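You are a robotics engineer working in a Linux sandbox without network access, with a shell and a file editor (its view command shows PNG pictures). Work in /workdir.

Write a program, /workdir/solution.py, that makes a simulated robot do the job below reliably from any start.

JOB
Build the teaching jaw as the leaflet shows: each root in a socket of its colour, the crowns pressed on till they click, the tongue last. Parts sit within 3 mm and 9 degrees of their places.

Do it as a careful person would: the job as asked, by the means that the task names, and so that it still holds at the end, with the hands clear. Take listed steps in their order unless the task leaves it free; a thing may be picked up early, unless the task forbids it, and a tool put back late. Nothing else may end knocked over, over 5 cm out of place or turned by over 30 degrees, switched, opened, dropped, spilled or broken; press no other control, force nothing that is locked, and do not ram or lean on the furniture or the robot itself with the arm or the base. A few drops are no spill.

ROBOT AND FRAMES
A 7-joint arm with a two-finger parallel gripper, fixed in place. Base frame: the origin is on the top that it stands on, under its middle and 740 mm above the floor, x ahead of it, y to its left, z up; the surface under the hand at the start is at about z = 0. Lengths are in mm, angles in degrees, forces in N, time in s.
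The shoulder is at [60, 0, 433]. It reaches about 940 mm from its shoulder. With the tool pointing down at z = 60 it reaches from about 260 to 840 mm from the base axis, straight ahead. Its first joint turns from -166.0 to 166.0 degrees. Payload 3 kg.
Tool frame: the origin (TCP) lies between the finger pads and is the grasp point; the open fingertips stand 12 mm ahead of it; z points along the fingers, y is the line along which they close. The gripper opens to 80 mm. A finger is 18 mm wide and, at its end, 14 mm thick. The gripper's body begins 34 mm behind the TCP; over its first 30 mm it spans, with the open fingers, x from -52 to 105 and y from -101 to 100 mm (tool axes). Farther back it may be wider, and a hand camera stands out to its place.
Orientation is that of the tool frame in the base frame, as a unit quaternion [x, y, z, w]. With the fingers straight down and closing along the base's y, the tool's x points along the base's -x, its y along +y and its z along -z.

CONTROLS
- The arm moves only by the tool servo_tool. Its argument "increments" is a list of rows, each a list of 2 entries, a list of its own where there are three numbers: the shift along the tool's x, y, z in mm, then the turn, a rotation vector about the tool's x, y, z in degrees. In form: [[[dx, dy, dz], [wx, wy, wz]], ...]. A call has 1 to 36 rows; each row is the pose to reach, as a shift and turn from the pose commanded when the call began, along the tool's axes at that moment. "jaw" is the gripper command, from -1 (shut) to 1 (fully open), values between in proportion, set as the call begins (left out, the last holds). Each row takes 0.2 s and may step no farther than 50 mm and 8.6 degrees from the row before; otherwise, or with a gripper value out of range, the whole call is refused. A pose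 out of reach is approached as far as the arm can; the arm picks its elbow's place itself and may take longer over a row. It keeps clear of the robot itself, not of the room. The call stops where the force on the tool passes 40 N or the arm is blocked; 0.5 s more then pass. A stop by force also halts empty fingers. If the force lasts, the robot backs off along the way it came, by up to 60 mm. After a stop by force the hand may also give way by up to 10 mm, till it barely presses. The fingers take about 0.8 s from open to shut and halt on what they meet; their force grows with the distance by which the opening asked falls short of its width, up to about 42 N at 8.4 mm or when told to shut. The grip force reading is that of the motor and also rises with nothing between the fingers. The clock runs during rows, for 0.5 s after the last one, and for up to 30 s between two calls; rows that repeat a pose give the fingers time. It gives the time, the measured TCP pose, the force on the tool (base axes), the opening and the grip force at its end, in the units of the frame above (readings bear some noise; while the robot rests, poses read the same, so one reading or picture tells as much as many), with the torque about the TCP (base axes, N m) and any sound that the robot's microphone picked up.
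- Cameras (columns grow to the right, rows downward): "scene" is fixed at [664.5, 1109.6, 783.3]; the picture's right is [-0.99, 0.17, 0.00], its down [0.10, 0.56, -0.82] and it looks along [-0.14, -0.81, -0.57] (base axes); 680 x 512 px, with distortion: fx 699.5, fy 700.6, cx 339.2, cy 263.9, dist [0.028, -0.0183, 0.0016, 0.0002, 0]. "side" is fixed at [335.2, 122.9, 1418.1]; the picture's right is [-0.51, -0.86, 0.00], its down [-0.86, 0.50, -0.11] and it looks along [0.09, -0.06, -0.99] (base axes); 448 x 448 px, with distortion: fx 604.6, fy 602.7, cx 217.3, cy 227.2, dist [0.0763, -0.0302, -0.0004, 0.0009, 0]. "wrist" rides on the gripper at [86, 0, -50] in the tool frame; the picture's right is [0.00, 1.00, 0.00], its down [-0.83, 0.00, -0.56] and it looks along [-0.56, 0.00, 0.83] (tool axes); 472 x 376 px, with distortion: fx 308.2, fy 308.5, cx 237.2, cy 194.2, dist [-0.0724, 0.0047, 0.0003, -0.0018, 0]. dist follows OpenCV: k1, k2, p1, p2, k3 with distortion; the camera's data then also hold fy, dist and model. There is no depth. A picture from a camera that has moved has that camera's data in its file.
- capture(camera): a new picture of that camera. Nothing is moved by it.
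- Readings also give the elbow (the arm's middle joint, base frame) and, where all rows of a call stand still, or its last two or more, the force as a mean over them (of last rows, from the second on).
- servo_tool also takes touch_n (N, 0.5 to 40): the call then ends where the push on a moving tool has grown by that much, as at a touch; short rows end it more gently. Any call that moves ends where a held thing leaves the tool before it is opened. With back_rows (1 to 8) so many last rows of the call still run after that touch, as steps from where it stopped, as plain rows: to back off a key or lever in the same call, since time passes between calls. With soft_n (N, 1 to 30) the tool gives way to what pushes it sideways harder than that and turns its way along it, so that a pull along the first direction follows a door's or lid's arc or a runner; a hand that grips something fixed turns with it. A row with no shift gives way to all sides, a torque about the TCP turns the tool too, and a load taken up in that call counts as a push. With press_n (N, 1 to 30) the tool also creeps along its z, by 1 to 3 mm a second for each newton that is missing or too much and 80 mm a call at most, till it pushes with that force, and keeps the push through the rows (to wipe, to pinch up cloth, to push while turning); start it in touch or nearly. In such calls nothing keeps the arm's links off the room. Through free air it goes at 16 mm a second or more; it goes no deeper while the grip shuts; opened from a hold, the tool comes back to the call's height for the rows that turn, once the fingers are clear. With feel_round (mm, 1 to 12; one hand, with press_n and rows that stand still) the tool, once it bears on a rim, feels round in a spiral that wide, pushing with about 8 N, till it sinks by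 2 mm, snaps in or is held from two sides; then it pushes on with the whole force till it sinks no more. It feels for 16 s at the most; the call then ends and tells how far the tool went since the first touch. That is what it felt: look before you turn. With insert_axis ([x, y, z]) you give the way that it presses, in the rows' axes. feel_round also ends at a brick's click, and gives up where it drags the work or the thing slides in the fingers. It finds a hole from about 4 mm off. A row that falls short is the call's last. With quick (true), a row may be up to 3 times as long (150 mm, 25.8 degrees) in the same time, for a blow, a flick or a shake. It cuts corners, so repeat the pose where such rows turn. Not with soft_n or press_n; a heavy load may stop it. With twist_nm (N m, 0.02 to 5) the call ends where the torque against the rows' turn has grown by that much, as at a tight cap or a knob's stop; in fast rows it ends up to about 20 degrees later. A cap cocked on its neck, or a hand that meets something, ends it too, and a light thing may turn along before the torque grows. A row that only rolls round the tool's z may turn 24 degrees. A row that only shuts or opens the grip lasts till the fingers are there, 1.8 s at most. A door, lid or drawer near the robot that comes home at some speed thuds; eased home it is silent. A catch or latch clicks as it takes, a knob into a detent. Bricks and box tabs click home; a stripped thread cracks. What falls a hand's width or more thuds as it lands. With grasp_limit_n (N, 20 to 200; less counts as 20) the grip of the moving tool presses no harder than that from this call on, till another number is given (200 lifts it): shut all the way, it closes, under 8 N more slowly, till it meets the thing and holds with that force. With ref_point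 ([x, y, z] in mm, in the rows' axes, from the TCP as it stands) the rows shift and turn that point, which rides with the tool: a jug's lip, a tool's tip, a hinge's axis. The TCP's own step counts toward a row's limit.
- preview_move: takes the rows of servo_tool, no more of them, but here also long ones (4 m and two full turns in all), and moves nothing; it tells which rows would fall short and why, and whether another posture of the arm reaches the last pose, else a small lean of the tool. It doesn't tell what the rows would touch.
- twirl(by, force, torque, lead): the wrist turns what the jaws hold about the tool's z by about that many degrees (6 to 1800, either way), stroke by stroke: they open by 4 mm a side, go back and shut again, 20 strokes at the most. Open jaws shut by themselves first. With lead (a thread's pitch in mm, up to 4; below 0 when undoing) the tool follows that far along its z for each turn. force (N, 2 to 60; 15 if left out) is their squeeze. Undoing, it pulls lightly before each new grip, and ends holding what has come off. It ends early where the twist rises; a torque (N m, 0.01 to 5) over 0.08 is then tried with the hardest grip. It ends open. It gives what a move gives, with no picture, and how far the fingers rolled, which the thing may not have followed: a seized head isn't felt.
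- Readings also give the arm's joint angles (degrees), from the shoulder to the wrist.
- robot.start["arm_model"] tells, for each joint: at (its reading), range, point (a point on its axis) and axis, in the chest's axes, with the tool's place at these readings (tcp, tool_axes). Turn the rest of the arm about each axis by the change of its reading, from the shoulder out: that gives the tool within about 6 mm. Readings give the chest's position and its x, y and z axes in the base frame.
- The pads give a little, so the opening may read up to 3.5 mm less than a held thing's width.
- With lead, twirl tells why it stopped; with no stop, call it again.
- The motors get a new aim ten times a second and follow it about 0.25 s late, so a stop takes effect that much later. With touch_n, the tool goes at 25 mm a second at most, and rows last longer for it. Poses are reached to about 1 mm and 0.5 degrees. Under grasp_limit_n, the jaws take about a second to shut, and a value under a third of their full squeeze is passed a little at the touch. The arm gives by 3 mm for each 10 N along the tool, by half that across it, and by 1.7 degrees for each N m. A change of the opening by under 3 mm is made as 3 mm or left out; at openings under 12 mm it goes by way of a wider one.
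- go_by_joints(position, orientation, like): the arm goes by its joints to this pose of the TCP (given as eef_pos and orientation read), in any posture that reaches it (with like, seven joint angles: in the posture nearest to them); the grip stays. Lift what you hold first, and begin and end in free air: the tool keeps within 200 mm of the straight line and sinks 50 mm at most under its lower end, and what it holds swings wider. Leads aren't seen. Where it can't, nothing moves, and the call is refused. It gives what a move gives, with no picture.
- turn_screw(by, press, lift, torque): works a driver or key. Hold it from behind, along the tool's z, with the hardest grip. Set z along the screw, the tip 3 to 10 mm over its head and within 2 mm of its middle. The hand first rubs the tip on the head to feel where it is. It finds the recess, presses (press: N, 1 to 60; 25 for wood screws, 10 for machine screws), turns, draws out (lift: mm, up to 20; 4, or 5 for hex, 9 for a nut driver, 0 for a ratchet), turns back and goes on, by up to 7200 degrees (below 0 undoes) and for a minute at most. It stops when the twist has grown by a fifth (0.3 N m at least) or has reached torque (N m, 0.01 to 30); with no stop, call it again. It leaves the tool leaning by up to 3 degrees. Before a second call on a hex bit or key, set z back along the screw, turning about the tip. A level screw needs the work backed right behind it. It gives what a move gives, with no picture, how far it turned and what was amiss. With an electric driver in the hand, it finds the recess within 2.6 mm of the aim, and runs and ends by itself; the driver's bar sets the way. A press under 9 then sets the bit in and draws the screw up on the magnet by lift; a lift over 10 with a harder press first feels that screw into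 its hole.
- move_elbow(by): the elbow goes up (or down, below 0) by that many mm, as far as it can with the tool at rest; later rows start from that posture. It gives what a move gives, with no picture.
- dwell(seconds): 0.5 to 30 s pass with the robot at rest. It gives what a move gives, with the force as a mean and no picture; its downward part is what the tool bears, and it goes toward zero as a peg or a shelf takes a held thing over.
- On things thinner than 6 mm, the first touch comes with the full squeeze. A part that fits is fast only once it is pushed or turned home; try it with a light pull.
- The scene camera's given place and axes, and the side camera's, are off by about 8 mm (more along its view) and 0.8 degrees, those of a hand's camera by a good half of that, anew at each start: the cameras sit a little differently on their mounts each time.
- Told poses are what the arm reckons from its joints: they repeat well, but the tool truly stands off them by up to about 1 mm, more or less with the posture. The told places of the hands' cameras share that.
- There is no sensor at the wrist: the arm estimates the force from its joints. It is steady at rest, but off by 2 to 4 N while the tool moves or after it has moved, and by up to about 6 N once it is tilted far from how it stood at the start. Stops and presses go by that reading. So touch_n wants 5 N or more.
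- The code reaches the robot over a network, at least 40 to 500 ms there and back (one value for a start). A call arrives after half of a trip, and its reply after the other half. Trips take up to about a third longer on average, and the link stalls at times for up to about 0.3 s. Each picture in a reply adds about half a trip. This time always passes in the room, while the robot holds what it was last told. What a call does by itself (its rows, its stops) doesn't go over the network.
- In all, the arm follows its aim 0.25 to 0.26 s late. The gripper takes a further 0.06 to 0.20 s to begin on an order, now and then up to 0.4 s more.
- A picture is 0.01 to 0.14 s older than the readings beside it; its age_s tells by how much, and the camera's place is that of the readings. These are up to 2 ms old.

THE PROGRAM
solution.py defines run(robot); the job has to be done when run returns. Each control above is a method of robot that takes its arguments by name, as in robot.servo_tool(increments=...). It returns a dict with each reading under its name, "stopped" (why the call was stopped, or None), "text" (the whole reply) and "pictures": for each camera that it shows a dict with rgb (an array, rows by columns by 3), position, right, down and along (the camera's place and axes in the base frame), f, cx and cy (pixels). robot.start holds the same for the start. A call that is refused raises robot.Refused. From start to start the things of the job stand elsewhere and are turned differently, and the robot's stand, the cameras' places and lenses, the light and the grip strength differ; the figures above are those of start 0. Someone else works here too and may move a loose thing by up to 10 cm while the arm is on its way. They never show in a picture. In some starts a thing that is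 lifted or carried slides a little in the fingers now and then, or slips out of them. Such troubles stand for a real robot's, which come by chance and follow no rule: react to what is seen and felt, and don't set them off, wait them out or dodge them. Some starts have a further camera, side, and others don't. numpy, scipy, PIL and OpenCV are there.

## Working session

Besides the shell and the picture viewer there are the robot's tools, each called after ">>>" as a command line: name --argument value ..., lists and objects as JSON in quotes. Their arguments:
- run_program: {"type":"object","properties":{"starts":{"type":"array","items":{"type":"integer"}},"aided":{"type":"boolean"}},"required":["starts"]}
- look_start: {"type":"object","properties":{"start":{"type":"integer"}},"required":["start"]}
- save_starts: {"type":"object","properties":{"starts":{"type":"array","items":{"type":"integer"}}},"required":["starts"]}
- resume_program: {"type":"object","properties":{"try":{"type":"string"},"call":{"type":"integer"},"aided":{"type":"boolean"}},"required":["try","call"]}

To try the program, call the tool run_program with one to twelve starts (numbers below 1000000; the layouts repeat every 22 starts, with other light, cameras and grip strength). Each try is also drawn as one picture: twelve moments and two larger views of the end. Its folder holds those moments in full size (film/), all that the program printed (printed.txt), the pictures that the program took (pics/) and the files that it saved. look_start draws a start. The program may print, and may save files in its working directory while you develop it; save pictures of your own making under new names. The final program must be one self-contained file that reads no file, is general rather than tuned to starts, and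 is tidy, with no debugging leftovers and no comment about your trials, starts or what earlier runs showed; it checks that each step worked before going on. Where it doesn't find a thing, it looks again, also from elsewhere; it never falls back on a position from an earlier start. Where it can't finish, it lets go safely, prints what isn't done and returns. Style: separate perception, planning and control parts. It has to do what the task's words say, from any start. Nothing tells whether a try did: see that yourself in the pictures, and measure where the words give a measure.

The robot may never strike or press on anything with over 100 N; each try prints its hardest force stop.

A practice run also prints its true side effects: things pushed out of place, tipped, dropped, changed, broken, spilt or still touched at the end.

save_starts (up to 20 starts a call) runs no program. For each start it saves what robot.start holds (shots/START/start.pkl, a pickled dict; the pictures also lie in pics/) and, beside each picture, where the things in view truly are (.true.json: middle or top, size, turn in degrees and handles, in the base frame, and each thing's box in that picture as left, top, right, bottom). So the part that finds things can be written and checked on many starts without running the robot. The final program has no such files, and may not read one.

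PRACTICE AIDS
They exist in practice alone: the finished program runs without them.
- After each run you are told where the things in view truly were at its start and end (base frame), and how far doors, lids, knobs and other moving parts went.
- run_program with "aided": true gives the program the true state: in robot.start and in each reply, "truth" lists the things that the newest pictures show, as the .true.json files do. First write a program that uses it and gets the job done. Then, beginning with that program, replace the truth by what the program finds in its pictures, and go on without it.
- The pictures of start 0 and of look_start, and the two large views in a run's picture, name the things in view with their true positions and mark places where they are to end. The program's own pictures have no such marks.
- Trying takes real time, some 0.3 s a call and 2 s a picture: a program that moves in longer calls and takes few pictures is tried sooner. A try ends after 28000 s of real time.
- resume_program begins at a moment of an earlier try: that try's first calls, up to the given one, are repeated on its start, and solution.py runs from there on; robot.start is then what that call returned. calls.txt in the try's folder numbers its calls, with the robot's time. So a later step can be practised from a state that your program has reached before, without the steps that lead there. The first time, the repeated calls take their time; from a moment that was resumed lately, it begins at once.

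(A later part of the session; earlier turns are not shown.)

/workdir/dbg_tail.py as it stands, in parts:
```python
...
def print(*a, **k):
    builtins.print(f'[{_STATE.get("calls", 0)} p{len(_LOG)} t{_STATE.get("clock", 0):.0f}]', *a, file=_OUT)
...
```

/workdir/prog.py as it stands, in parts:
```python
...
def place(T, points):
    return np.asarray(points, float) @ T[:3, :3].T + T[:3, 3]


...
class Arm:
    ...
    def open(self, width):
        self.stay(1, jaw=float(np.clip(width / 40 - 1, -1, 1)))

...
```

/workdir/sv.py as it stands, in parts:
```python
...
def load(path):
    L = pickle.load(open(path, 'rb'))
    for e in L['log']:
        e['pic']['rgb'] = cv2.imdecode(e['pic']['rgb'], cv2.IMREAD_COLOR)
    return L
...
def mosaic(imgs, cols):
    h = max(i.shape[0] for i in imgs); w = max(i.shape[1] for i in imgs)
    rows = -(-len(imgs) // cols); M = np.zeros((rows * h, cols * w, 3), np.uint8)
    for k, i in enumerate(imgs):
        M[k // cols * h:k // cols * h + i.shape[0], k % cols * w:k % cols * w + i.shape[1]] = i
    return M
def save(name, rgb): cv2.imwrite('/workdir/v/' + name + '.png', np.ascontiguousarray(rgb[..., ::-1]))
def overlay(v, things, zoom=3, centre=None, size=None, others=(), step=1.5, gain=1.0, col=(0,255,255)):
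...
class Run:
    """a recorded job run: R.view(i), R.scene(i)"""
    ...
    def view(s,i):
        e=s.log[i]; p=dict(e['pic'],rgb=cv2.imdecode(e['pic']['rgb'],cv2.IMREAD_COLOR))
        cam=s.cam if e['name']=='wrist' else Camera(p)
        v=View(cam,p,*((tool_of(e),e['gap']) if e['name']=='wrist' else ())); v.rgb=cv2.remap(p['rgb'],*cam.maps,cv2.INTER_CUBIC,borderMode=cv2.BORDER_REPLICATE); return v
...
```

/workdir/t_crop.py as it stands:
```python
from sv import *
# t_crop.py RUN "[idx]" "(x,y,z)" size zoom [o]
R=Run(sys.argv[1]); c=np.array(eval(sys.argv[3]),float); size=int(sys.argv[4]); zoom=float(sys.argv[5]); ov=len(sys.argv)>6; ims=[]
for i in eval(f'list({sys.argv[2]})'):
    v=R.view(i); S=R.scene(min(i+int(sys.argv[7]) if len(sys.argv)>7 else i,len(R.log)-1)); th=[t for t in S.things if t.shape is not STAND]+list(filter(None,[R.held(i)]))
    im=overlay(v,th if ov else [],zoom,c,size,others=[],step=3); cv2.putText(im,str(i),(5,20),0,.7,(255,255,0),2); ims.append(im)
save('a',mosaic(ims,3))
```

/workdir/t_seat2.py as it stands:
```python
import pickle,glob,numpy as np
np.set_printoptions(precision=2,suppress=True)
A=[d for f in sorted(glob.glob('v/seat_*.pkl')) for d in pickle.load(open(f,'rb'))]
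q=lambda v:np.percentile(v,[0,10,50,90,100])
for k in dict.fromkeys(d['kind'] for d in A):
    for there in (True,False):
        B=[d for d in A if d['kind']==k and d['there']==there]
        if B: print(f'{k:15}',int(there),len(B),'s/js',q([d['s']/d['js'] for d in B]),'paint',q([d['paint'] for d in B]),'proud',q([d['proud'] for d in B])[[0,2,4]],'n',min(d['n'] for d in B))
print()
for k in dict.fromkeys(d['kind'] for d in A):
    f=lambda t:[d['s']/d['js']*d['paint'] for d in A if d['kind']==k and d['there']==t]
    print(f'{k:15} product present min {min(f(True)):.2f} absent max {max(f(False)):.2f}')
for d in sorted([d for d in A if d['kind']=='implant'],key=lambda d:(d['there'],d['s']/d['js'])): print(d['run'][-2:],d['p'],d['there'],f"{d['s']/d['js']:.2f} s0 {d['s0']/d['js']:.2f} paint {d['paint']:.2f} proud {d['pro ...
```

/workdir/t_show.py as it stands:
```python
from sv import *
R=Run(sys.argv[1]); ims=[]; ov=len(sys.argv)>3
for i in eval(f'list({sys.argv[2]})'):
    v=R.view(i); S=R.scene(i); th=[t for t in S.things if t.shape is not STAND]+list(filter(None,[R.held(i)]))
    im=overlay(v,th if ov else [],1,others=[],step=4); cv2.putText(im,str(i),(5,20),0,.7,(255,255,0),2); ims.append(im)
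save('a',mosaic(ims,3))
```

```bash
cd /workdir; grep -vE 'unmoved|short|search' runs/019_start46/out.txt | awk '/molar stump \[/{f=1} f' | cut -c1-190 | head -90
```

```text
[523 p145 t1317] premolar stump [316.4  38.6  23.2] yaw -136 tilt 0 lean10 askew0 roll0 w13.8+9 tcp[ 0.  0. 44.] tools 10->10 cost4.5 seat0 z18
[525 p146 t1334]    hover 0.47 0.71 66 [0.3 0.1] [0.1 0.1] 0.46 0.69
[529 p146 t1343]    grip 13.2 13.8
[533 p147 t1350]    hold 0.31 [-0.2 -0.  -0. ] [-0.1  0.6  0.5]
[533 p147 t1350]    jaw 0.48/0.45 n251 shift 0.7
[539 p148 t1361]    seating premolar stump 0 0.77 0.92 n45 proud 0.8 [ 0.4 -0.5  0.1]
[547 p151 t1381]    close 0.47 0.88 n288 =0.36
[547 p151 t1381] implant [675.7 391.2  19.3] yaw -132 tilt 0 lean0 askew0 roll0 w12.5+9 tcp[ 0. -0. 41.] tools 0->0 cost1.3 seat0 z18
[549 p152 t1388]    hover 0.61 0.96 82 [0.5 0.8] [0.2 0.9] 0.47 0.89
[554 p152 t1400]    grip 12.0 12.5
[559 p153 t1409]    hold 0.26 [ 0.2 -0.1 -0.2] [-0.1  0.4 -0.3]
[559 p153 t1409]    jaw 0.50/0.45 n247 shift 0.6
[566 p154 t1422]    seating implant 0 0.67 0.86 n62 proud -0.7 [ 0.4 -1.2  0. ]
[573 p157 t1439]    close 0.68 0.80 n384 =0.50
[573 p157 t1439] molar stump [762.2 319.6  19.3] yaw 143 tilt 0 lean0 askew0 roll0 w17.9+9 tcp[ 0.  0. 41.] tools 0->0 cost1.8 seat0 z18
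[575 p158 t1448]    hover 0.75 0.89 112 [0.3 0.6] [0.  0.1] 0.67 0.82
[579 p158 t1458]    grip 17.1 17.9
[583 p159 t1465]    hold 0.36 [ 0.5  0.1 -0. ] [-0.1 -1.1 -0.6]
[583 p159 t1465]    jaw 0.50/0.45 n196 shift 0.4
[589 p160 t1477]    seating molar stump 0 0.79 0.88 n69 proud 1.0 [-0.   0.5 -0.3]
[601 p166 t1505]    find jaw True [0.1 0. ] 0.44
[601 p166 t1505]    seating molar stump 0 0.66 0.76 n302 proud -0.0 [ 0.2 -0.4 -0.4]
[601 p166 t1505]    seating premolar stump 0 0.65 0.83 n182 proud -0.1 [ 0.4 -0.7  0.5]
[601 p166 t1505]    seating implant 0 0.50 0.70 n255 proud -0.1 [-0.4  1.3  0.7]
[601 p166 t1505]    seating wisdom tooth 0 0.59 0.70 n334 proud 0.2 [-0.1  0.4  0.4]
[601 p166 t1505]    seating wisdom tooth 1 0.58 0.67 n436 proud 0.1 [-0.1 -0.2 -0.1]
[601 p166 t1505]    seating molar 0 0.51 0.78 n447 proud 0.1 [ 0.  -0.8 -1. ]
[601 p166 t1505]    seating molar 1 0.58 0.76 n467 proud 0.2 [-0.9  1.4  0.5]
[601 p166 t1505]    seating premolar 0 0.57 0.80 n331 proud -0.2 [-0.3  0.2  1.1]
[601 p166 t1505]    seating premolar 1 0.61 0.58 n322 proud -0.1 [-0.  -0.2  0.5]
[601 p166 t1505]    seating premolar 2 0.54 0.79 n324 proud -0.2 [ 0.4 -0.6 -0.3]
[601 p166 t1505]    seating canine 0 0.63 0.49 n298 proud 0.3 [-0.5 -0.8 -0.3]
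[601 p166 t1505]    seating canine 1 0.61 0.83 n258 proud 0.2 [-0.2  0.6 -0.1]
[601 p166 t1505]    seating incisor 0 0.61 0.50 n272 proud -0.0 [ 0.3 -0.2  0.2]
[601 p166 t1505]    seating incisor 1 0.62 0.55 n275 proud 0.0 [ 0.3 -0.2 -0.2]
[601 p166 t1505]    seating incisor 2 0.65 0.75 n260 proud -0.0 [ 0.5 -0.2  0.1]
[601 p166 t1505]    seating incisor 3 0.65 0.54 n242 proud 0.1 [ 0.2 -0.1 -0.4]
[610 p169 t1529]    close 0.65 0.60 n326 =0.35
[610 p169 t1529] white crown [628.1 525.4   9.1] yaw 65 tilt 0 lean10 askew0 roll0 w29.5+9 tcp[ 0. -0. 18.] tools 10->10 cost2.8 seat0 z45
[612 p170 t1538]    hover 0.68 0.67 130 [0.1 0.1] [0.1 0. ] 0.64 0.62
[616 p170 t1548]    grip 28.8 29.5
[621 p171 t1557]    hold 0.21 [-0.3 -0.1  0.1] [-0.  -0.6  0.1]
[621 p171 t1557]    jaw 0.49/0.44 n188 shift 0.8
[628 p172 t1570]    seating white crown 0 0.72 0.92 n127 proud 1.0 [-0.3 -0.1 -0.2]
[637 p175 t1587]    close 0.59 0.79 n173 =0.37
[637 p175 t1587] steel crown [737.9 209.7  10. ] yaw 64 tilt 0 lean20 askew0 roll0 w23.6+9 tcp[ 0.  0. 18.] tools 20->20 cost6.7 TABLE [450. 475.] tilt0
[640 p176 t1605]    hover 0.72 0.90 76 [0.6 0.4] [0.2 1.3] 0.59 0.81
[644 p176 t1615]    grip 23.0 23.6
[649 p176 t1627] SETBACK the steel crown slipped out of the fingers
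[660 p180 t1649]    about [454. 476.   0.] [1, 1]
[667 p183 t1666]    close 0.38 0.84 n118 =0.24
[667 p183 t1666] steel crown [432.7 341.3  10.9] yaw -92 tilt 84 lean30 askew0 roll0 w23.0+9 tcp[11.  0. 20.] tools 55->30 cost8.8 TABLE [400. 425.] tilt0
[670 p184 t1679]    hover 0.19 0.79 32 [0.6 0.1] [0.9 6.4] 0.34 0.83
[677 p184 t1699]    grip 23.5 23.0
[682 p185 t1710]    hold 0.10 [ 0.   0.1 -0.3] [-0.5 -0.2  0.1]
[682 p185 t1710]    loose 0.11 [ -0.    0.4 -12.2] [-1.5 -0.1  0.2]
[696 p188 t1741]    close 0.30 0.66 n180 =0.16
[696 p188 t1741] steel crown [419.1 421.8  10. ] yaw 10 tilt 0 lean0 askew0 roll0 w23.6+9 tcp[ 0.  0. 14.] tools 0->0 cost1.2 seat0 z45
[699 p189 t1749]    hover 0.25 0.66 71 [0.4 0.3] [0.1 0.1] 0.26 0.64
[703 p189 t1759]    grip 23.0 23.6
[708 p190 t1766]    hold 0.23 [-0.1 -0.  -1.2] [-0.3 -1.1  0.2]
[708 p190 t1766]    jaw 0.45/0.44 n161 shift 0.7
[714 p190 t1794] JAM steel crown
[716 p190 t1797]    replanned lean1 askew0 roll0 w24.0+9 tcp[-0.  0. 16.] tools 1->1 cost1.0 seat0 z45
[718 p191 t1802]    hold 0.18 [ 0. -0.  0.] [ 0.2 -0.  -0.1]
[718 p191 t1802]    loose 0.25 [-1.2 -0.1 -0.3] [ 0.3  3.8 -0. ]
[718 p191 t1802]    jaw 0.50/0.44 n183 shift 0.6
[724 p191 t1830] JAM steel crown
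[726 p191 t1833]    replanned lean4 askew0 roll-0 w24.2+9 tcp[-0. -0. 15.] tools 4->4 cost4.5 seat0 z45
[728 p192 t1834]    hold 0.21 [ 0.2 -0.   2.5] [0.1 0.2 0. ]
[728 p192 t1834]    loose 0.23 [ 1.4 -0.1  4.4] [-0.1 -6.3  0.2]
[728 p192 t1834]    jaw 0.50/0.44 n168 shift 0.7
[734 p192 t1861] JAM steel crown
[736 p192 t1864]    replanned lean0 askew0 roll-0 w24.2+9 tcp[ 0. -0. 12.] tools 0->0 cost5.0 seat0 z45
[738 p193 t1870]    hold 0.17 [ 0.2 -0.   2.6] [-0.1  0.2  0. ]
[738 p193 t1870]    loose 0.20 [1.5 0.  4.5] [-0.4 -6.3  0.1]
[738 p193 t1870]    jaw 0.46/0.44 n163 shift 0.8
[738 p193 t1870] SETBACK there is no way to put the steel crown down
[754 p199 t1901]    find jaw True [0.1 0. ] 0.44
[754 p199 t1901]    seating steel crown 0 0.33 0.77 n258 proud 12.1 [-1.4  1.5 -0.1]
[754 p199 t1901]    seating gold crown 0 0.26 0.04 n516 proud -2.2 [-1.   0.8  0.1]
[762 p203 t1923]    about [372. 153.   0.] [1, 1]
[771 p206 t1946]    close 0.63 0.83 n424 =0.48
[771 p206 t1946] gold crown [798.5 277.7   9. ] yaw -16 tilt 0 lean10 askew0 roll0 w28.5+9 tcp[ 0. -0. 18.] tools 10->10 cost3.1 seat0 z45
[773 p207 t1952]    hover 0.65 0.81 169 [0.6 1.2] [0.1 0.3] 0.59 0.83
[777 p207 t1962]    grip 28.8 28.5
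[781 p208 t1970]    hold 0.26 [-0.5 -0.  -0. ] [-0.   1.3  0.3]
[781 p208 t1970]    jaw 0.50/0.44 n137 shift 0.5
[793 p209 t1991]    seating gold crown 0 0.59 0.55 n163 proud 0.7 [ 1.1  1.6 -1.3]
[800 p212 t2005] SETBACK the steel crown isn't where it was
```

```bash
cd /workdir && grep -E 'SETBACK|NOT HOME|survey|DRAG|JAM|STOPPED|NO ROUTE|about|find jaw|seating implant' runs/019_start48/out.txt | cut -c1-170 | head -40; echo; grep -vE 'unmoved|short|search' runs/019_start51/out.txt | awk '/premolar \[/{f=1} f' | cut -c1-190 | head -60
```

```text
[54 p27 t79] survey [] ['leaflet', 'tray', 'tray', 'glove box', 'jar'] 0.40
[407 p116 t790]    find jaw True [0.2 0. ] 0.40
[453 p128 t886]    seating implant 0 0.58 0.58 n63 proud -0.7 [ 0.5 -1.8 -0.1]
[471 p132 t935] SETBACK the molar stump slipped out of the fingers
[481 p136 t951]    about [633.  32.   0.] [0]
[599 p170 t1221] SETBACK the molar stump slipped out of the fingers
[610 p174 t1235]    about [369. 239.   0.] [1]
[648 p186 t1303]    find jaw True [0.1 0.1] 0.43
[648 p186 t1303]    seating implant 0 0.39 0.50 n247 proud -0.3 [-0.7  0.1  1. ]
[648 p186 t1303] NOT HOME wisdom tooth 1
[700 p212 t1391] survey [('wisdom tooth', 2)] ['leaflet', 'tray', 'tray', 'glove box', 'jar'] 0.42
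[712 p218 t1438]    find jaw True [0.2 0.1] 0.40
[721 p222 t1454]    about [ 409. -108.   18.] [0]
[1075 p376 t2162]    find jaw True [0.1 0. ] 0.42
[1075 p376 t2162]    seating implant 0 0.32 0.50 n261 proud 0.1 [-0.7  0.1  0.8]
[1075 p376 t2162] NOT HOME molar 1
[1075 p376 t2162] NOT HOME premolar 2
[1128 p402 t2246] survey [('premolar', 3), ('molar', 2), ('wisdom tooth', 2)] ['leaflet', 'tray', 'tray', 'glove box', 'jar'] 0.40
[1140 p408 t2293]    find jaw True [0.1 0. ] 0.39
[1148 p412 t2308]    about [349.  -8.  18.] [0]
[1419 p524 t2850]    NO ROUTE [ 23.9  66.5 -19.2  66.7 -14.3  42.   87.3] [ -1.  81.   0.  27.  -0.  72. -61.]
[1488 p553 t2989]    NO ROUTE [ 87.6  63.6 -32.2  78.4   1.4  47.8  99.8] [-158.   14.  -13.  152.   31.   41. -170.]
[1488 p553 t2989]    NO ROUTE [ 87.6  63.6 -32.2  78.4   1.4  47.8  99.8] [-148.   20.    2.  147.    2.   40. -178.]
[1524 p569 t3087]    find jaw True [0.6 0. ] 0.40
[1524 p569 t3087]    seating implant 0 0.37 0.55 n259 proud -0.2 [-0.1 -0.3  1. ]
[1577 p595 t3175] survey [('wisdom tooth', 2)] ['leaflet', 'tray', 'tray', 'glove box', 'jar'] 0.42

[243 p78 t608] premolar [292.7   0.4  28. ] yaw 134 tilt 0 lean25 askew0 roll0 w24.1+9 tcp[ 0. -0. 42.] tools 25->25 cost3.6 seat1 z18
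[245 p79 t624]    hover 0.49 0.82 118 [0.4 0.2] [0.1 0.2] 0.51 0.78
[249 p79 t633]    grip 23.0 24.1
[254 p80 t642]    hold 0.33 [ 0.3 -0.  -0.2] [-0.1 -0.  -0.5]
[254 p80 t642]    jaw 0.49/0.40 n206 shift 1.4
[260 p81 t653]    seating premolar 1 0.55 0.68 n99 proud 0.2 [0.4 0.3 0.3]
[268 p84 t671]    close 0.61 0.79 n355 =0.43
[268 p84 t671] premolar [766.3 183.3  24. ] yaw -118 tilt 0 lean0 askew0 roll0 w24.1+9 tcp[ 0.  0. 39.] tools 0->0 cost1.3 seat0 z18
[271 p85 t689]    hover 0.59 0.85 112 [0.5 0.2] [0.1 0.3] 0.56 0.81
[276 p85 t700]    grip 22.8 24.1
[280 p86 t707]    hold 0.42 [-0.2 -0.2 -0.8] [-0.4  0.3  0.2]
[280 p86 t707]    jaw 0.48/0.40 n227 shift 0.8
[286 p87 t718]    seating premolar 0 0.67 0.64 n69 proud 0.1 [ 1.1 -0.   0. ]
[293 p90 t734]    close 0.59 0.75 n288 =0.39
[293 p90 t734] premolar [857.4  68.1  24. ] yaw 80 tilt 0 lean22 askew30 roll20 w26.1+5.5 tcp[ 2.  1. 41.] tools 22->22 cost13.6 TABLE [425. 375.] tilt0
[296 p91 t770]    hover 0.66 0.67 111 [0.6 0.6] [0.2 0.1] 0.56 0.74
[301 p91 t781]    grip 23.8 26.1
[301 p91 t781] SETBACK the fingers didn't close on the premolar
[314 p95 t808]    about [857.  68.  24.] [1]
[321 p98 t829]    close 0.63 0.86 n277 =0.47
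[321 p98 t829] DRAG premolar [857.  67.   9.] [-35.  61.   0.] lean53 askew13 roll-51 w0.0+0 tcp[28. -1. 36.] tools 30->30 cost11.7 TABLE [830. 105.] tilt82
[343 p102 t908]    about [840.  97.   9.] [1]
[349 p105 t924]    close 0.65 0.87 n233 =0.48
[349 p105 t924] DRAG premolar [867.  58.  11.] [-35.  61.   0.] lean44 askew4 roll-43 w0.0+0 tcp[-8. 30. 42.] tools 40->40 cost14.9 TABLE [843.  97.] tilt81
[372 p109 t1009]    about [850.  88.  11.] [1]
[379 p112 t1029]    close 0.60 0.81 n261 =0.42
[379 p112 t1029] DRAG premolar [865.  39.  11.] [-35.  61.   0.] lean58 askew41 roll-57 w0.0+0 tcp[-19. -24.  33.] tools 30->30 cost13.9 TABLE [840.  78.] tilt86
[403 p116 t1116]    about [847.  69.  11.] [1]
[409 p119 t1128]    close 0.59 0.82 n232 =0.41
[409 p119 t1128] DRAG premolar [879.  35.   8.] [-35.  61.   0.] lean44 askew3 roll-43 w0.0+0 tcp[29.  6. 39.] tools 40->40 cost22.2 TABLE [855.  75.] tilt82
[432 p123 t1212]    about [861.  66.   8.] [1]
[440 p126 t1230]    close 0.56 0.86 n223 =0.41
[440 p126 t1230]    leeway 4
[440 p126 t1230]    leeway 8
[440 p126 t1230] SETBACK there is no way to take the premolar
[448 p129 t1273]    close 0.57 0.83 n219 =0.40
[448 p129 t1273]    leeway 4
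[448 p129 t1273]    leeway 8
[448 p129 t1273] SETBACK there is no way to take the premolar
[456 p132 t1314]    close 0.56 0.84 n226 =0.40
[456 p132 t1314]    leeway 4
[456 p132 t1314]    leeway 8
[456 p132 t1314] SETBACK there is no way to take the premolar
[464 p135 t1358]    close 0.58 0.84 n218 =0.41
[464 p135 t1358]    leeway 4
[464 p135 t1358]    leeway 8
[464 p135 t1358] SETBACK there is no way to take the premolar
[596 p197 t1720] survey [('premolar', 2)] ['leaflet', 'tray', 'tray', 'glove box', 'jar'] 0.42
[865 p303 t2433]    close 0.56 0.84 n225 =0.40
[865 p303 t2433]    leeway 4
[865 p303 t2433]    leeway 8
[865 p303 t2433] SETBACK there is no way to take the premolar
[1006 p365 t2801] survey [('premolar', 2)] ['leaflet', 'tray', 'tray', 'glove box', 'jar'] 0.40
[1200 p440 t3309] Not done: 1 x premolar not fitted.
[1200 p440 t3309] Not done: 2 x molar not fitted.
[1200 p440 t3309] Not done: 2 x wisdom tooth not fitted.
[1200 p440 t3309] Not done: 1 x implant not fitted.
[1200 p440 t3309] Not done: 1 x premolar stump not fitted.
[1200 p440 t3309] Not done: 1 x molar stump not fitted.
[1200 p440 t3309] Not done: 1 x white crown not fitted.
```

```bash
cd /workdir && ls -la --time-style=full-iso runs/019_start*/out.txt | awk '{print $7,$9}' | cut -c1-8,19- | sort; grep -E 'seating' runs/019_start48/out.txt | grep -E 'p(186|376|569) ' | cut -c1-120 | head -50
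```

```text
06:05:10 runs/019_start32/out.txt
06:05:14 runs/019_start31/out.txt
06:05:48 runs/019_start45/out.txt
06:06:06 runs/019_start49/out.txt
06:10:27 runs/019_start47/out.txt
06:14:37 runs/019_start43/out.txt
06:15:10 runs/019_start42/out.txt
06:18:38 runs/019_start50/out.txt
06:20:09 runs/019_start44/out.txt
06:41:20 runs/019_start46/out.txt
06:41:30 runs/019_start48/out.txt
06:54:41 runs/019_start51/out.txt
[648 p186 t1303]    seating molar stump 0 0.63 0.45 n317 proud 0.3 [-1.5  0.8 -0.6]
[648 p186 t1303]    seating premolar stump 0 0.50 0.54 n193 proud 0.3 [ 0.5 -0.6  0.3]
[648 p186 t1303]    seating implant 0 0.39 0.50 n247 proud -0.3 [-0.7  0.1  1. ]
[648 p186 t1303]    seating wisdom tooth 0 0.56 0.36 n420 proud 0.3 [-0.1  0.4  0.4]
[648 p186 t1303]    seating wisdom tooth 1 0.51 0.27 n412 proud 0.2 [ 0.3 -0.2  0. ]
[648 p186 t1303]    seating molar 0 0.49 0.41 n493 proud 0.4 [-0.4 -0.6 -0.1]
[648 p186 t1303]    seating molar 1 0.49 0.33 n456 proud 0.1 [-0.5  0.6  0.8]
[648 p186 t1303]    seating premolar 0 0.57 0.43 n350 proud 0.0 [-0.2  0.6 -0.6]
[648 p186 t1303]    seating premolar 1 0.56 0.47 n331 proud -0.1 [-0.1  0.3 -1.2]
[648 p186 t1303]    seating premolar 2 0.47 0.40 n310 proud -0.1 [-0.  -0.8  0.3]
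[648 p186 t1303]    seating canine 0 0.56 0.41 n292 proud 0.2 [-1.2 -0.4  0.4]
[648 p186 t1303]    seating canine 1 0.50 0.34 n242 proud 0.4 [ 0.6 -0.1 -0.1]
[648 p186 t1303]    seating incisor 0 0.62 0.41 n245 proud -0.1 [-0.3  0.2 -0.7]
[648 p186 t1303]    seating incisor 1 0.58 0.46 n236 proud -0.1 [-0.5  1.1 -0.5]
[648 p186 t1303]    seating incisor 2 0.55 0.54 n234 proud -0.0 [ 0.6  1.  -0.2]
[648 p186 t1303]    seating incisor 3 0.51 0.42 n222 proud 0.1 [ 0.3  0.4 -0.3]
[1075 p376 t2162]    seating molar stump 0 0.63 0.44 n305 proud 0.3 [-1.   0.7 -0.3]
[1075 p376 t2162]    seating premolar stump 0 0.48 0.44 n200 proud 0.5 [ 0.3 -0.4  0.6]
[1075 p376 t2162]    seating implant 0 0.32 0.50 n261 proud 0.1 [-0.7  0.1  0.8]
[1075 p376 t2162]    seating wisdom tooth 0 0.55 0.30 n417 proud 0.4 [-0.2  0.7  0.2]
[1075 p376 t2162]    seating molar 0 0.51 0.38 n487 proud 0.6 [-1.8 -0.5 -0.2]
[1075 p376 t2162]    seating molar 1 0.48 0.27 n450 proud 0.2 [-0.4  0.7  0.9]
[1075 p376 t2162]    seating premolar 0 0.53 0.43 n357 proud 0.2 [-0.3 -0.3 -0.2]
[1075 p376 t2162]    seating premolar 1 0.56 0.55 n319 proud 0.0 [-0.5  0.5 -0.5]
[1075 p376 t2162]    seating premolar 2 0.47 0.32 n318 proud 0.1 [ 0.  -0.9  0. ]
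[1075 p376 t2162]    seating canine 0 0.55 0.41 n292 proud 0.4 [-1.2  0.5 -0.2]
[1075 p376 t2162]    seating canine 1 0.46 0.41 n289 proud 0.4 [ 0.1 -0.1 -0.1]
[1075 p376 t2162]    seating incisor 0 0.63 0.34 n251 proud 0.1 [-0.2  0.4 -0.5]
[1075 p376 t2162]    seating incisor 1 0.62 0.38 n247 proud 0.0 [-0.1  0.2 -0.2]
[1075 p376 t2162]    seating incisor 2 0.63 0.35 n243 proud 0.2 [ 0.4  0.1 -0.1]
[1075 p376 t2162]    seating incisor 3 0.55 0.39 n229 proud 0.2 [ 0.1 -0.2 -0.3]
[1524 p569 t3087]    seating molar stump 0 0.58 0.38 n309 proud 0.3 [-1.5  0.7 -0.5]
[1524 p569 t3087]    seating premolar stump 0 0.51 0.51 n194 proud 0.4 [ 0.7 -0.2 -0.4]
[1524 p569 t3087]    seating implant 0 0.37 0.55 n259 proud -0.2 [-0.1 -0.3  1. ]
[1524 p569 t3087]    seating wisdom tooth 0 0.57 0.33 n419 proud 0.3 [-0.2  0.4  0.3]
[1524 p569 t3087]    seating molar 0 0.50 0.39 n479 proud 0.5 [-0.5 -0.8 -0.4]
[1524 p569 t3087]    seating molar 1 0.50 0.32 n457 proud 0.2 [-0.1  0.5  1.3]
[1524 p569 t3087]    seating premolar 0 0.54 0.41 n339 proud -0.0 [-0.4  0.2 -0.8]
[1524 p569 t3087]    seating premolar 1 0.51 0.40 n327 proud -0.2 [-0.1  0.1 -1.1]
[1524 p569 t3087]    seating premolar 2 0.47 0.39 n318 proud -0.0 [-0.4  0.7 -0.1]
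[1524 p569 t3087]    seating canine 0 0.55 0.40 n287 proud 0.3 [-0.8 -0.5  0.1]
[1524 p569 t3087]    seating canine 1 0.52 0.33 n250 proud 0.5 [0.3 0.3 0.2]
[1524 p569 t3087]    seating incisor 0 0.60 0.39 n237 proud 0.1 [-0.3  0.2 -0.7]
[1524 p569 t3087]    seating incisor 1 0.58 0.43 n228 proud 0.0 [-0.3  1.  -0.4]
[1524 p569 t3087]    seating incisor 2 0.54 0.52 n230 proud 0.1 [ 0.8  0.8 -0.1]
[1524 p569 t3087]    seating incisor 3 0.52 0.50 n220 proud 0.2 [ 1.1  0.7 -0.3]
```

```bash
cd /workdir && OMP_NUM_THREADS=1 python3 t_show.py 019_start48 "[180,181,182,183,184,185]"
```

```text
(no output)
```

View /workdir/v/a.png

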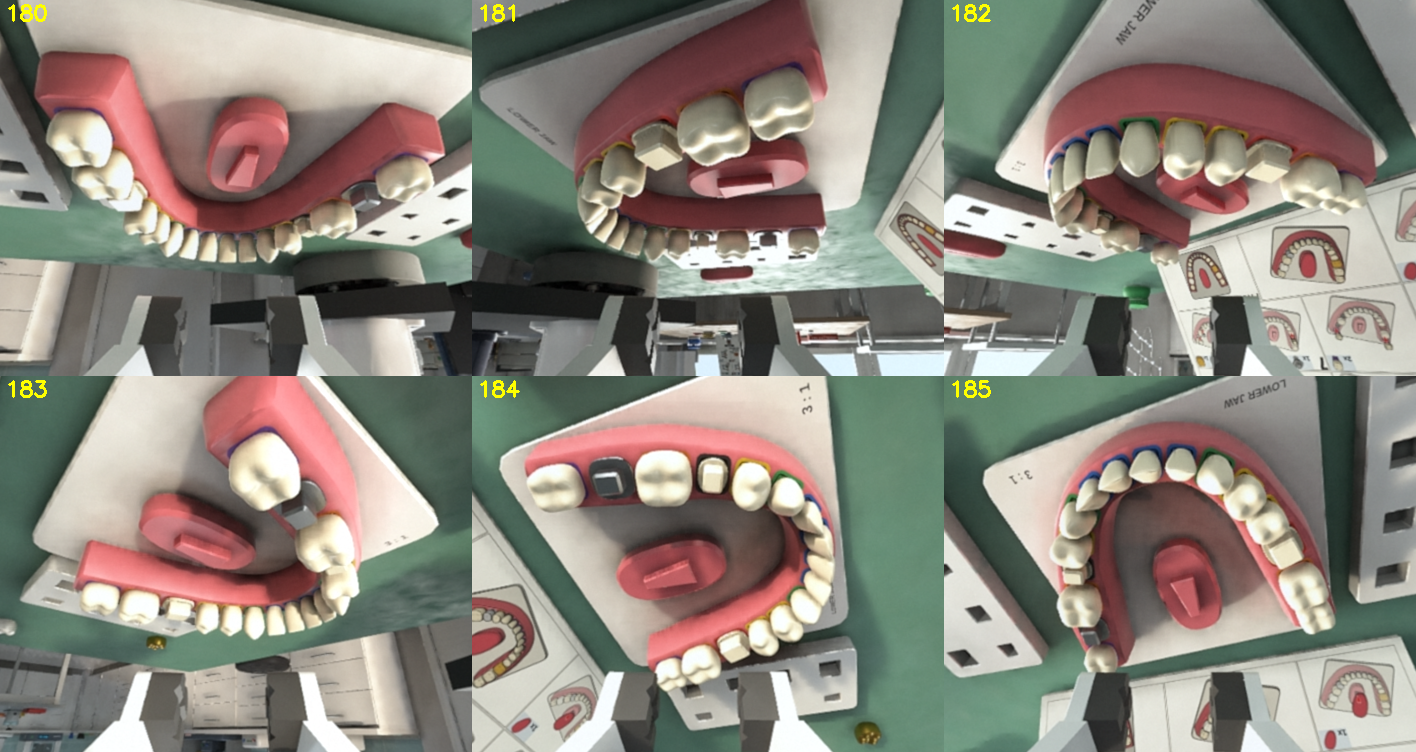

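```bash
cd /workdir && export OMP_NUM_THREADS=1 && ls v/seat_*; (python3 t_seat.py 019_start48 019_start46 019_start43 019_start44 019_start45 > v/pc.txt 2>&1 & python3 t_seat.py 019_start47 019_start49 019_start50 019_start51 019_start42 > v/pd.txt 2>&1; wait); cat v/pc.txt v/pd.txt | tail; sed -i '$d' t_seat2.py; python3 t_seat2.py | head -40
```

```text
v/seat_018_start27.pkl
v/seat_018_start28.pkl
v/seat_018_start31.pkl
v/seat_018_start32.pkl
v/seat_018_start34.pkl
v/seat_018_start35.pkl
v/seat_018_start37.pkl
v/seat_018_start38.pkl
v/seat_018_start39.pkl
v/seat_018_start40.pkl
v/seat_018_start41.pkl
v/seat_018_start42.pkl
incisor         1 75 s/js [1.09 1.22 1.37 1.48 1.69] paint [0.33 0.45 0.53 0.71 0.78] proud [-0.77  0.03  0.39] n 206
incisor         0 24 s/js [0.44 0.49 0.59 0.71 0.76] paint [0.17 0.19 0.25 0.3  0.3 ] proud [-0.39  3.4   5.36] n 297
canine          1 144 s/js [1.12 1.21 1.33 1.46 1.6 ] paint [0.29 0.46 0.54 0.83 0.86] proud [-0.65  0.36  0.84] n 238
canine          0 54 s/js [0.44 0.53 0.64 0.73 0.78] paint [0.23 0.28 0.34 0.39 0.42] proud [-0.87 -0.15  7.  ] n 244
premolar        1 208 s/js [0.97 1.15 1.28 1.4  1.48] paint [0.34 0.48 0.56 0.77 0.83] proud [-0.99 -0.12  0.47] n 237
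premolar        0 89 s/js [0.46 0.55 0.66 0.74 0.78] paint [0.21 0.24 0.3  0.34 0.4 ] proud [-0.2   0.37 10.44] n 303
molar           1 135 s/js [0.97 1.09 1.18 1.29 1.44] paint [0.28 0.48 0.64 0.74 0.78] proud [-0.63  0.25  0.69] n 363
molar           0 63 s/js [0.42 0.49 0.6  0.72 0.78] paint [0.15 0.18 0.24 0.3  0.34] proud [ 0.54  2.4  11.53] n 446
wisdom tooth    1 127 s/js [1.12 1.19 1.29 1.42 1.5 ] paint [0.21 0.43 0.59 0.67 0.71] proud [-0.49  0.1   0.56] n 300
wisdom tooth    0 71 s/js [0.34 0.42 0.48 0.6  1.33] paint [0.22 0.3  0.38 0.42 0.46] proud [ 0.09  4.04 10.  ] n 339
implant         1 24 s/js [0.8  0.85 0.95 1.09 1.15] paint [0.22 0.38 0.47 0.64 0.69] proud [-0.57 -0.01  0.62] n 203
implant         0 43 s/js [0.41 0.44 0.53 0.65 0.86] paint [0.17 0.23 0.36 0.53 0.63] proud [-4.23  9.68 22.57] n 96
premolar stump  1 30 s/js [0.67 1.11 1.23 1.47 1.59] paint [0.43 0.47 0.68 0.78 0.83] proud [-0.67  0.23  1.66] n 161
premolar stump  0 39 s/js [0.48 0.58 0.71 0.87 0.93] paint [0.12 0.15 0.19 0.28 0.37] proud [-0.15  0.6   8.63] n 192
molar stump     1 28 s/js [1.39 1.41 1.49 1.59 1.62] paint [0.37 0.48 0.66 0.76 0.78] proud [-0.54  0.14  0.47] n 282
molar stump     0 40 s/js [0.4  0.63 0.83 0.91 0.97] paint [0.11 0.15 0.23 0.29 0.31] proud [ 0.38  1.05 10.17] n 294
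tongue          1 14 s/js [1.2  1.22 1.25 1.29 1.3 ] paint [0.8  0.85 0.88 0.91 0.93] proud [-0.48  0.14  0.4 ] n 610
tongue          0 85 s/js [0.34 0.37 0.41 0.47 0.52] paint [0.44 0.52 0.57 0.62 0.69] proud [-4.47 -1.51  2.19] n 489
white crown     1 32 s/js [1.05 1.09 1.19 1.3  1.4 ] paint [0.62 0.7  0.75 0.78 0.8 ] proud [-0.59  0.18  0.65] n 382
white crown     0 23 s/js [0.29 0.38 0.53 0.61 0.67] paint [0.21 0.24 0.33 0.4  0.5 ] proud [-1.58 -0.31 19.71] n 345
steel crown     1 30 s/js [0.82 0.87 0.96 1.05 1.1 ] paint [0.56 0.65 0.72 0.76 0.81] proud [-0.28  0.73  1.37] n 237
steel crown     0 25 s/js [0.34 0.38 0.46 0.6  0.75] paint [0.13 0.15 0.2  0.35 0.76] proud [-3.14 10.03 21.04] n 238
gold crown      1 31 s/js [1.01 1.11 1.15 1.24 1.31] paint [0.44 0.47 0.48 0.5  0.5 ] proud [-0.58  0.16  0.52] n 528
gold crown      0 24 s/js [0.42 0.48 0.58 0.62 0.62] paint [0.02 0.02 0.03 0.03 0.04] proud [-3.29 -2.39 -1.89] n 481

incisor         product present min 0.48 absent max 0.21
canine          product present min 0.35 absent max 0.30
premolar        product present min 0.36 absent max 0.26
molar           product present min 0.31 absent max 0.21
wisdom tooth    product present min 0.26 absent max 0.31
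implant         product present min 0.18 absent max 0.38
premolar stump  product present min 0.28 absent max 0.26
molar stump     product present min 0.54 absent max 0.27
tongue          product present min 1.02 absent max 0.31
white crown     product present min 0.70 absent max 0.31
steel crown     product present min 0.49 absent max 0.58
gold crown      product present min 0.44 absent max 0.02
```

```bash
cd /workdir && cat > t_tmp.py <<'EOF'
import pickle,glob,numpy as np
A=[d for f in sorted(glob.glob('v/seat_*.pkl')) for d in pickle.load(open(f,'rb')) if d['kind']!='implant']
for k in (0.2,0.33,0.5):
    g=lambda d:d['s']/d['js']*d['paint']**k
    P=sorted([d for d in A if d['there']],key=g)[:7]; N=sorted([d for d in A if not d['there']],key=g)[::-1][:9]
    f=lambda d:f"{g(d):.2f} {d['kind'][:13]} {d['run'][-2:]}/{d['p']}"
    print(k,'present',[f(d) for d in P]); print(k,'absent',[f(d) for d in N])
B=[d for f in sorted(glob.glob('v/seat_*.pkl')) for d in pickle.load(open(f,'rb')) if d['kind']=='implant']
for t in (True,False): print(t,np.round(sorted(d['s']/d['rim'][0] for d in B if d['there']==t),2))
EOF
python3 t_tmp.py
```

```text
0.2 present ['0.56 premolar stum 46/199', '0.76 steel crown 39/171', '0.77 premolar stum 46/277', '0.77 steel crown 44/210', '0.78 steel crown 43/237', '0.81 steel crown 37/168', '0.82 steel crown 41/188']
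0.2 absent ['0.99 wisdom tooth 48/218', '0.90 wisdom tooth 48/212', '0.71 steel crown 46/199', '0.71 molar stump 37/27', '0.71 molar stump 46/27', '0.70 molar stump 45/27', '0.70 molar stump 44/27', '0.70 molar stump 41/27', '0.69 premolar stum 40/27']
0.33 present ['0.50 premolar stum 46/199', '0.69 premolar stum 46/277', '0.72 steel crown 44/210', '0.72 steel crown 39/171', '0.72 wisdom tooth 48/186', '0.74 steel crown 43/237', '0.74 premolar 48/186']
0.33 absent ['0.82 wisdom tooth 48/218', '0.74 wisdom tooth 48/212', '0.69 steel crown 46/199', '0.60 molar stump 37/27', '0.60 steel crown 46/277', '0.60 molar stump 41/27', '0.60 molar stump 46/27', '0.59 molar stump 44/27', '0.59 premolar stum 40/27']
0.5 present ['0.44 premolar stum 46/199', '0.55 wisdom tooth 48/186', '0.60 molar 48/186', '0.60 premolar stum 46/277', '0.61 premolar 48/186', '0.63 premolar 48/212', '0.65 canine 48/186']
0.5 absent ['0.66 steel crown 46/199', '0.64 wisdom tooth 48/218', '0.57 wisdom tooth 48/212', '0.57 steel crown 46/277', '0.49 molar stump 37/27', '0.49 molar stump 41/27', '0.48 molar stump 44/27', '0.48 molar stump 46/27', '0.47 canine 50/27']
True [1.66 1.67 1.7  1.84 1.86 1.89 1.92 2.13 2.18 2.19 2.21 2.24 2.34 2.37
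 2.44 2.45 2.46 2.49 2.56 2.69 2.73 2.81 2.84 2.88]
False [0.4  0.4  0.42 0.43 0.43 0.43 0.43 0.44 0.46 0.47 0.48 0.49 0.5  0.5
 0.5  0.5  0.5  0.5  0.5  0.51 0.54 0.55 0.55 0.57 0.57 0.58 0.59 0.6
 0.6  0.6  0.6  0.61 0.62 0.62 0.62 0.63 0.64 0.64 0.66 0.67 0.71 1.51
 1.56]
```

```bash
cd /workdir && OMP_NUM_THREADS=1 python3 t_crop.py 019_start46 "[180,181,182,185,186,187]" "(425,380,10)" 220 2 > /dev/null; cat > t_tmp.py <<'EOF'
from sv import *
R=Run('019_start46'); ims=[]
for i,c in [(180,(432.7,341.3,10.9)),(181,(432.7,341.3,10.9)),(182,(432.7,341.3,10.9)),(183,(432.7,341.3,10.9)),(184,None),(185,(419,422,10)),(186,(419,422,10)),(187,(419,422,10)),(188,(419,422,10)),(189,None),(190,None),(192,None)]:
    v=R.view(i); z,s=(5,64)
    if c is None: c=place(v.tool,(0,0,8)); z,s=2.66,120
    im=overlay(v,[],z,c,s); cv2.putText(im,f'{i}',(5,20),0,.7,(255,255,0),2); ims.append(im)
save('a',mosaic(ims,4))
EOF
OMP_NUM_THREADS=1 python3 t_tmp.py; grep -vE 'unmoved|search|seating' runs/019_start46/out.txt | awk '/p212/{f=1} f' | cut -c1-170 | head -40
```

```text
[800 p212 t2005] SETBACK the steel crown isn't where it was
[810 p216 t2024]    about [341. 602.  10.] [0]
[836 p227 t2079] SETBACK the steel crown isn't where it was
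[846 p231 t2099]    about [310. 555.  10.] [0]
[942 p277 t2298] survey [('steel crown', 1)] ['leaflet', 'tray', 'tray', 'glove box', 'jar'] 0.44
[1053 p328 t2578]    close 0.23 0.68 n114 =0.11
[1053 p328 t2578] SETBACK what looks like the steel crown may be something else
[1117 p358 t2712] survey [('steel crown', 1)] ['leaflet', 'tray', 'tray', 'glove box', 'jar'] 0.45
[1292 p433 t3150] SETBACK the steel crown isn't where it was
[1301 p437 t3169]    about [448. 658.  10.] [1]
[1371 p470 t3304] Not done: 1 x steel crown not fitted.
[1371 p470 t3304] Not done: 1 x tongue not fitted.
[1371 p470 t3304] Traceback (most recent call last):
  File "solution.py", line 2316, in run
    try: _run(_Spy(robot))
         ~~~~^^^^^^^^^^^^^
  File "solution.py", line 2273, in run
    job.build()
    ~~~~~~~~~^^
  File "solution.py", line 2264, in build
    self.work(step)
    ~~~~~~~~~^^^^^^
  File "solution.py", line 2248, in work
    self.attempt(self.fit_one, kinds)
    ~~~~~~~~~~~~^^^^^^^^^^^^^^^^^^^^^
  File "solution.py", line 2237, in attempt
    action(*arguments)
    ~~~~~~^^^^^^^^^^^^
  File "solution.py", line 2227, in fit_one
    ~~~~~~~~~~~^^^^^^^^^^^^^
    self.inspect(centre, 110, 4)
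    ~~~~~~~~~~~~^^^^^^^^^^^^^^^^
  File "solution.py", line 1964, in inspect
    self.survey()
    ~~~~~~~~~~~^^
  File "solution.py", line 1938, in survey
    views = self.overview(scene.jaw.pose if scene.jaw else flat(470, 100, 0, 90))
  File "solution.py", line 1908, in overview
    return self.tour(np.array([downward(at, heading) for at in places for heading in range(0, 360, 45)]), spots, 20)
           ~~~~~~~~~^^^^^^^^^^^^^^^^^^^^^^^^^^^^^^^^^^^^^^^^^^^^^^^^^^^^^^^^^^^^^^^^^^^^^^^^^^^^^^^^^^^^^^^^^^^^^^^^
```

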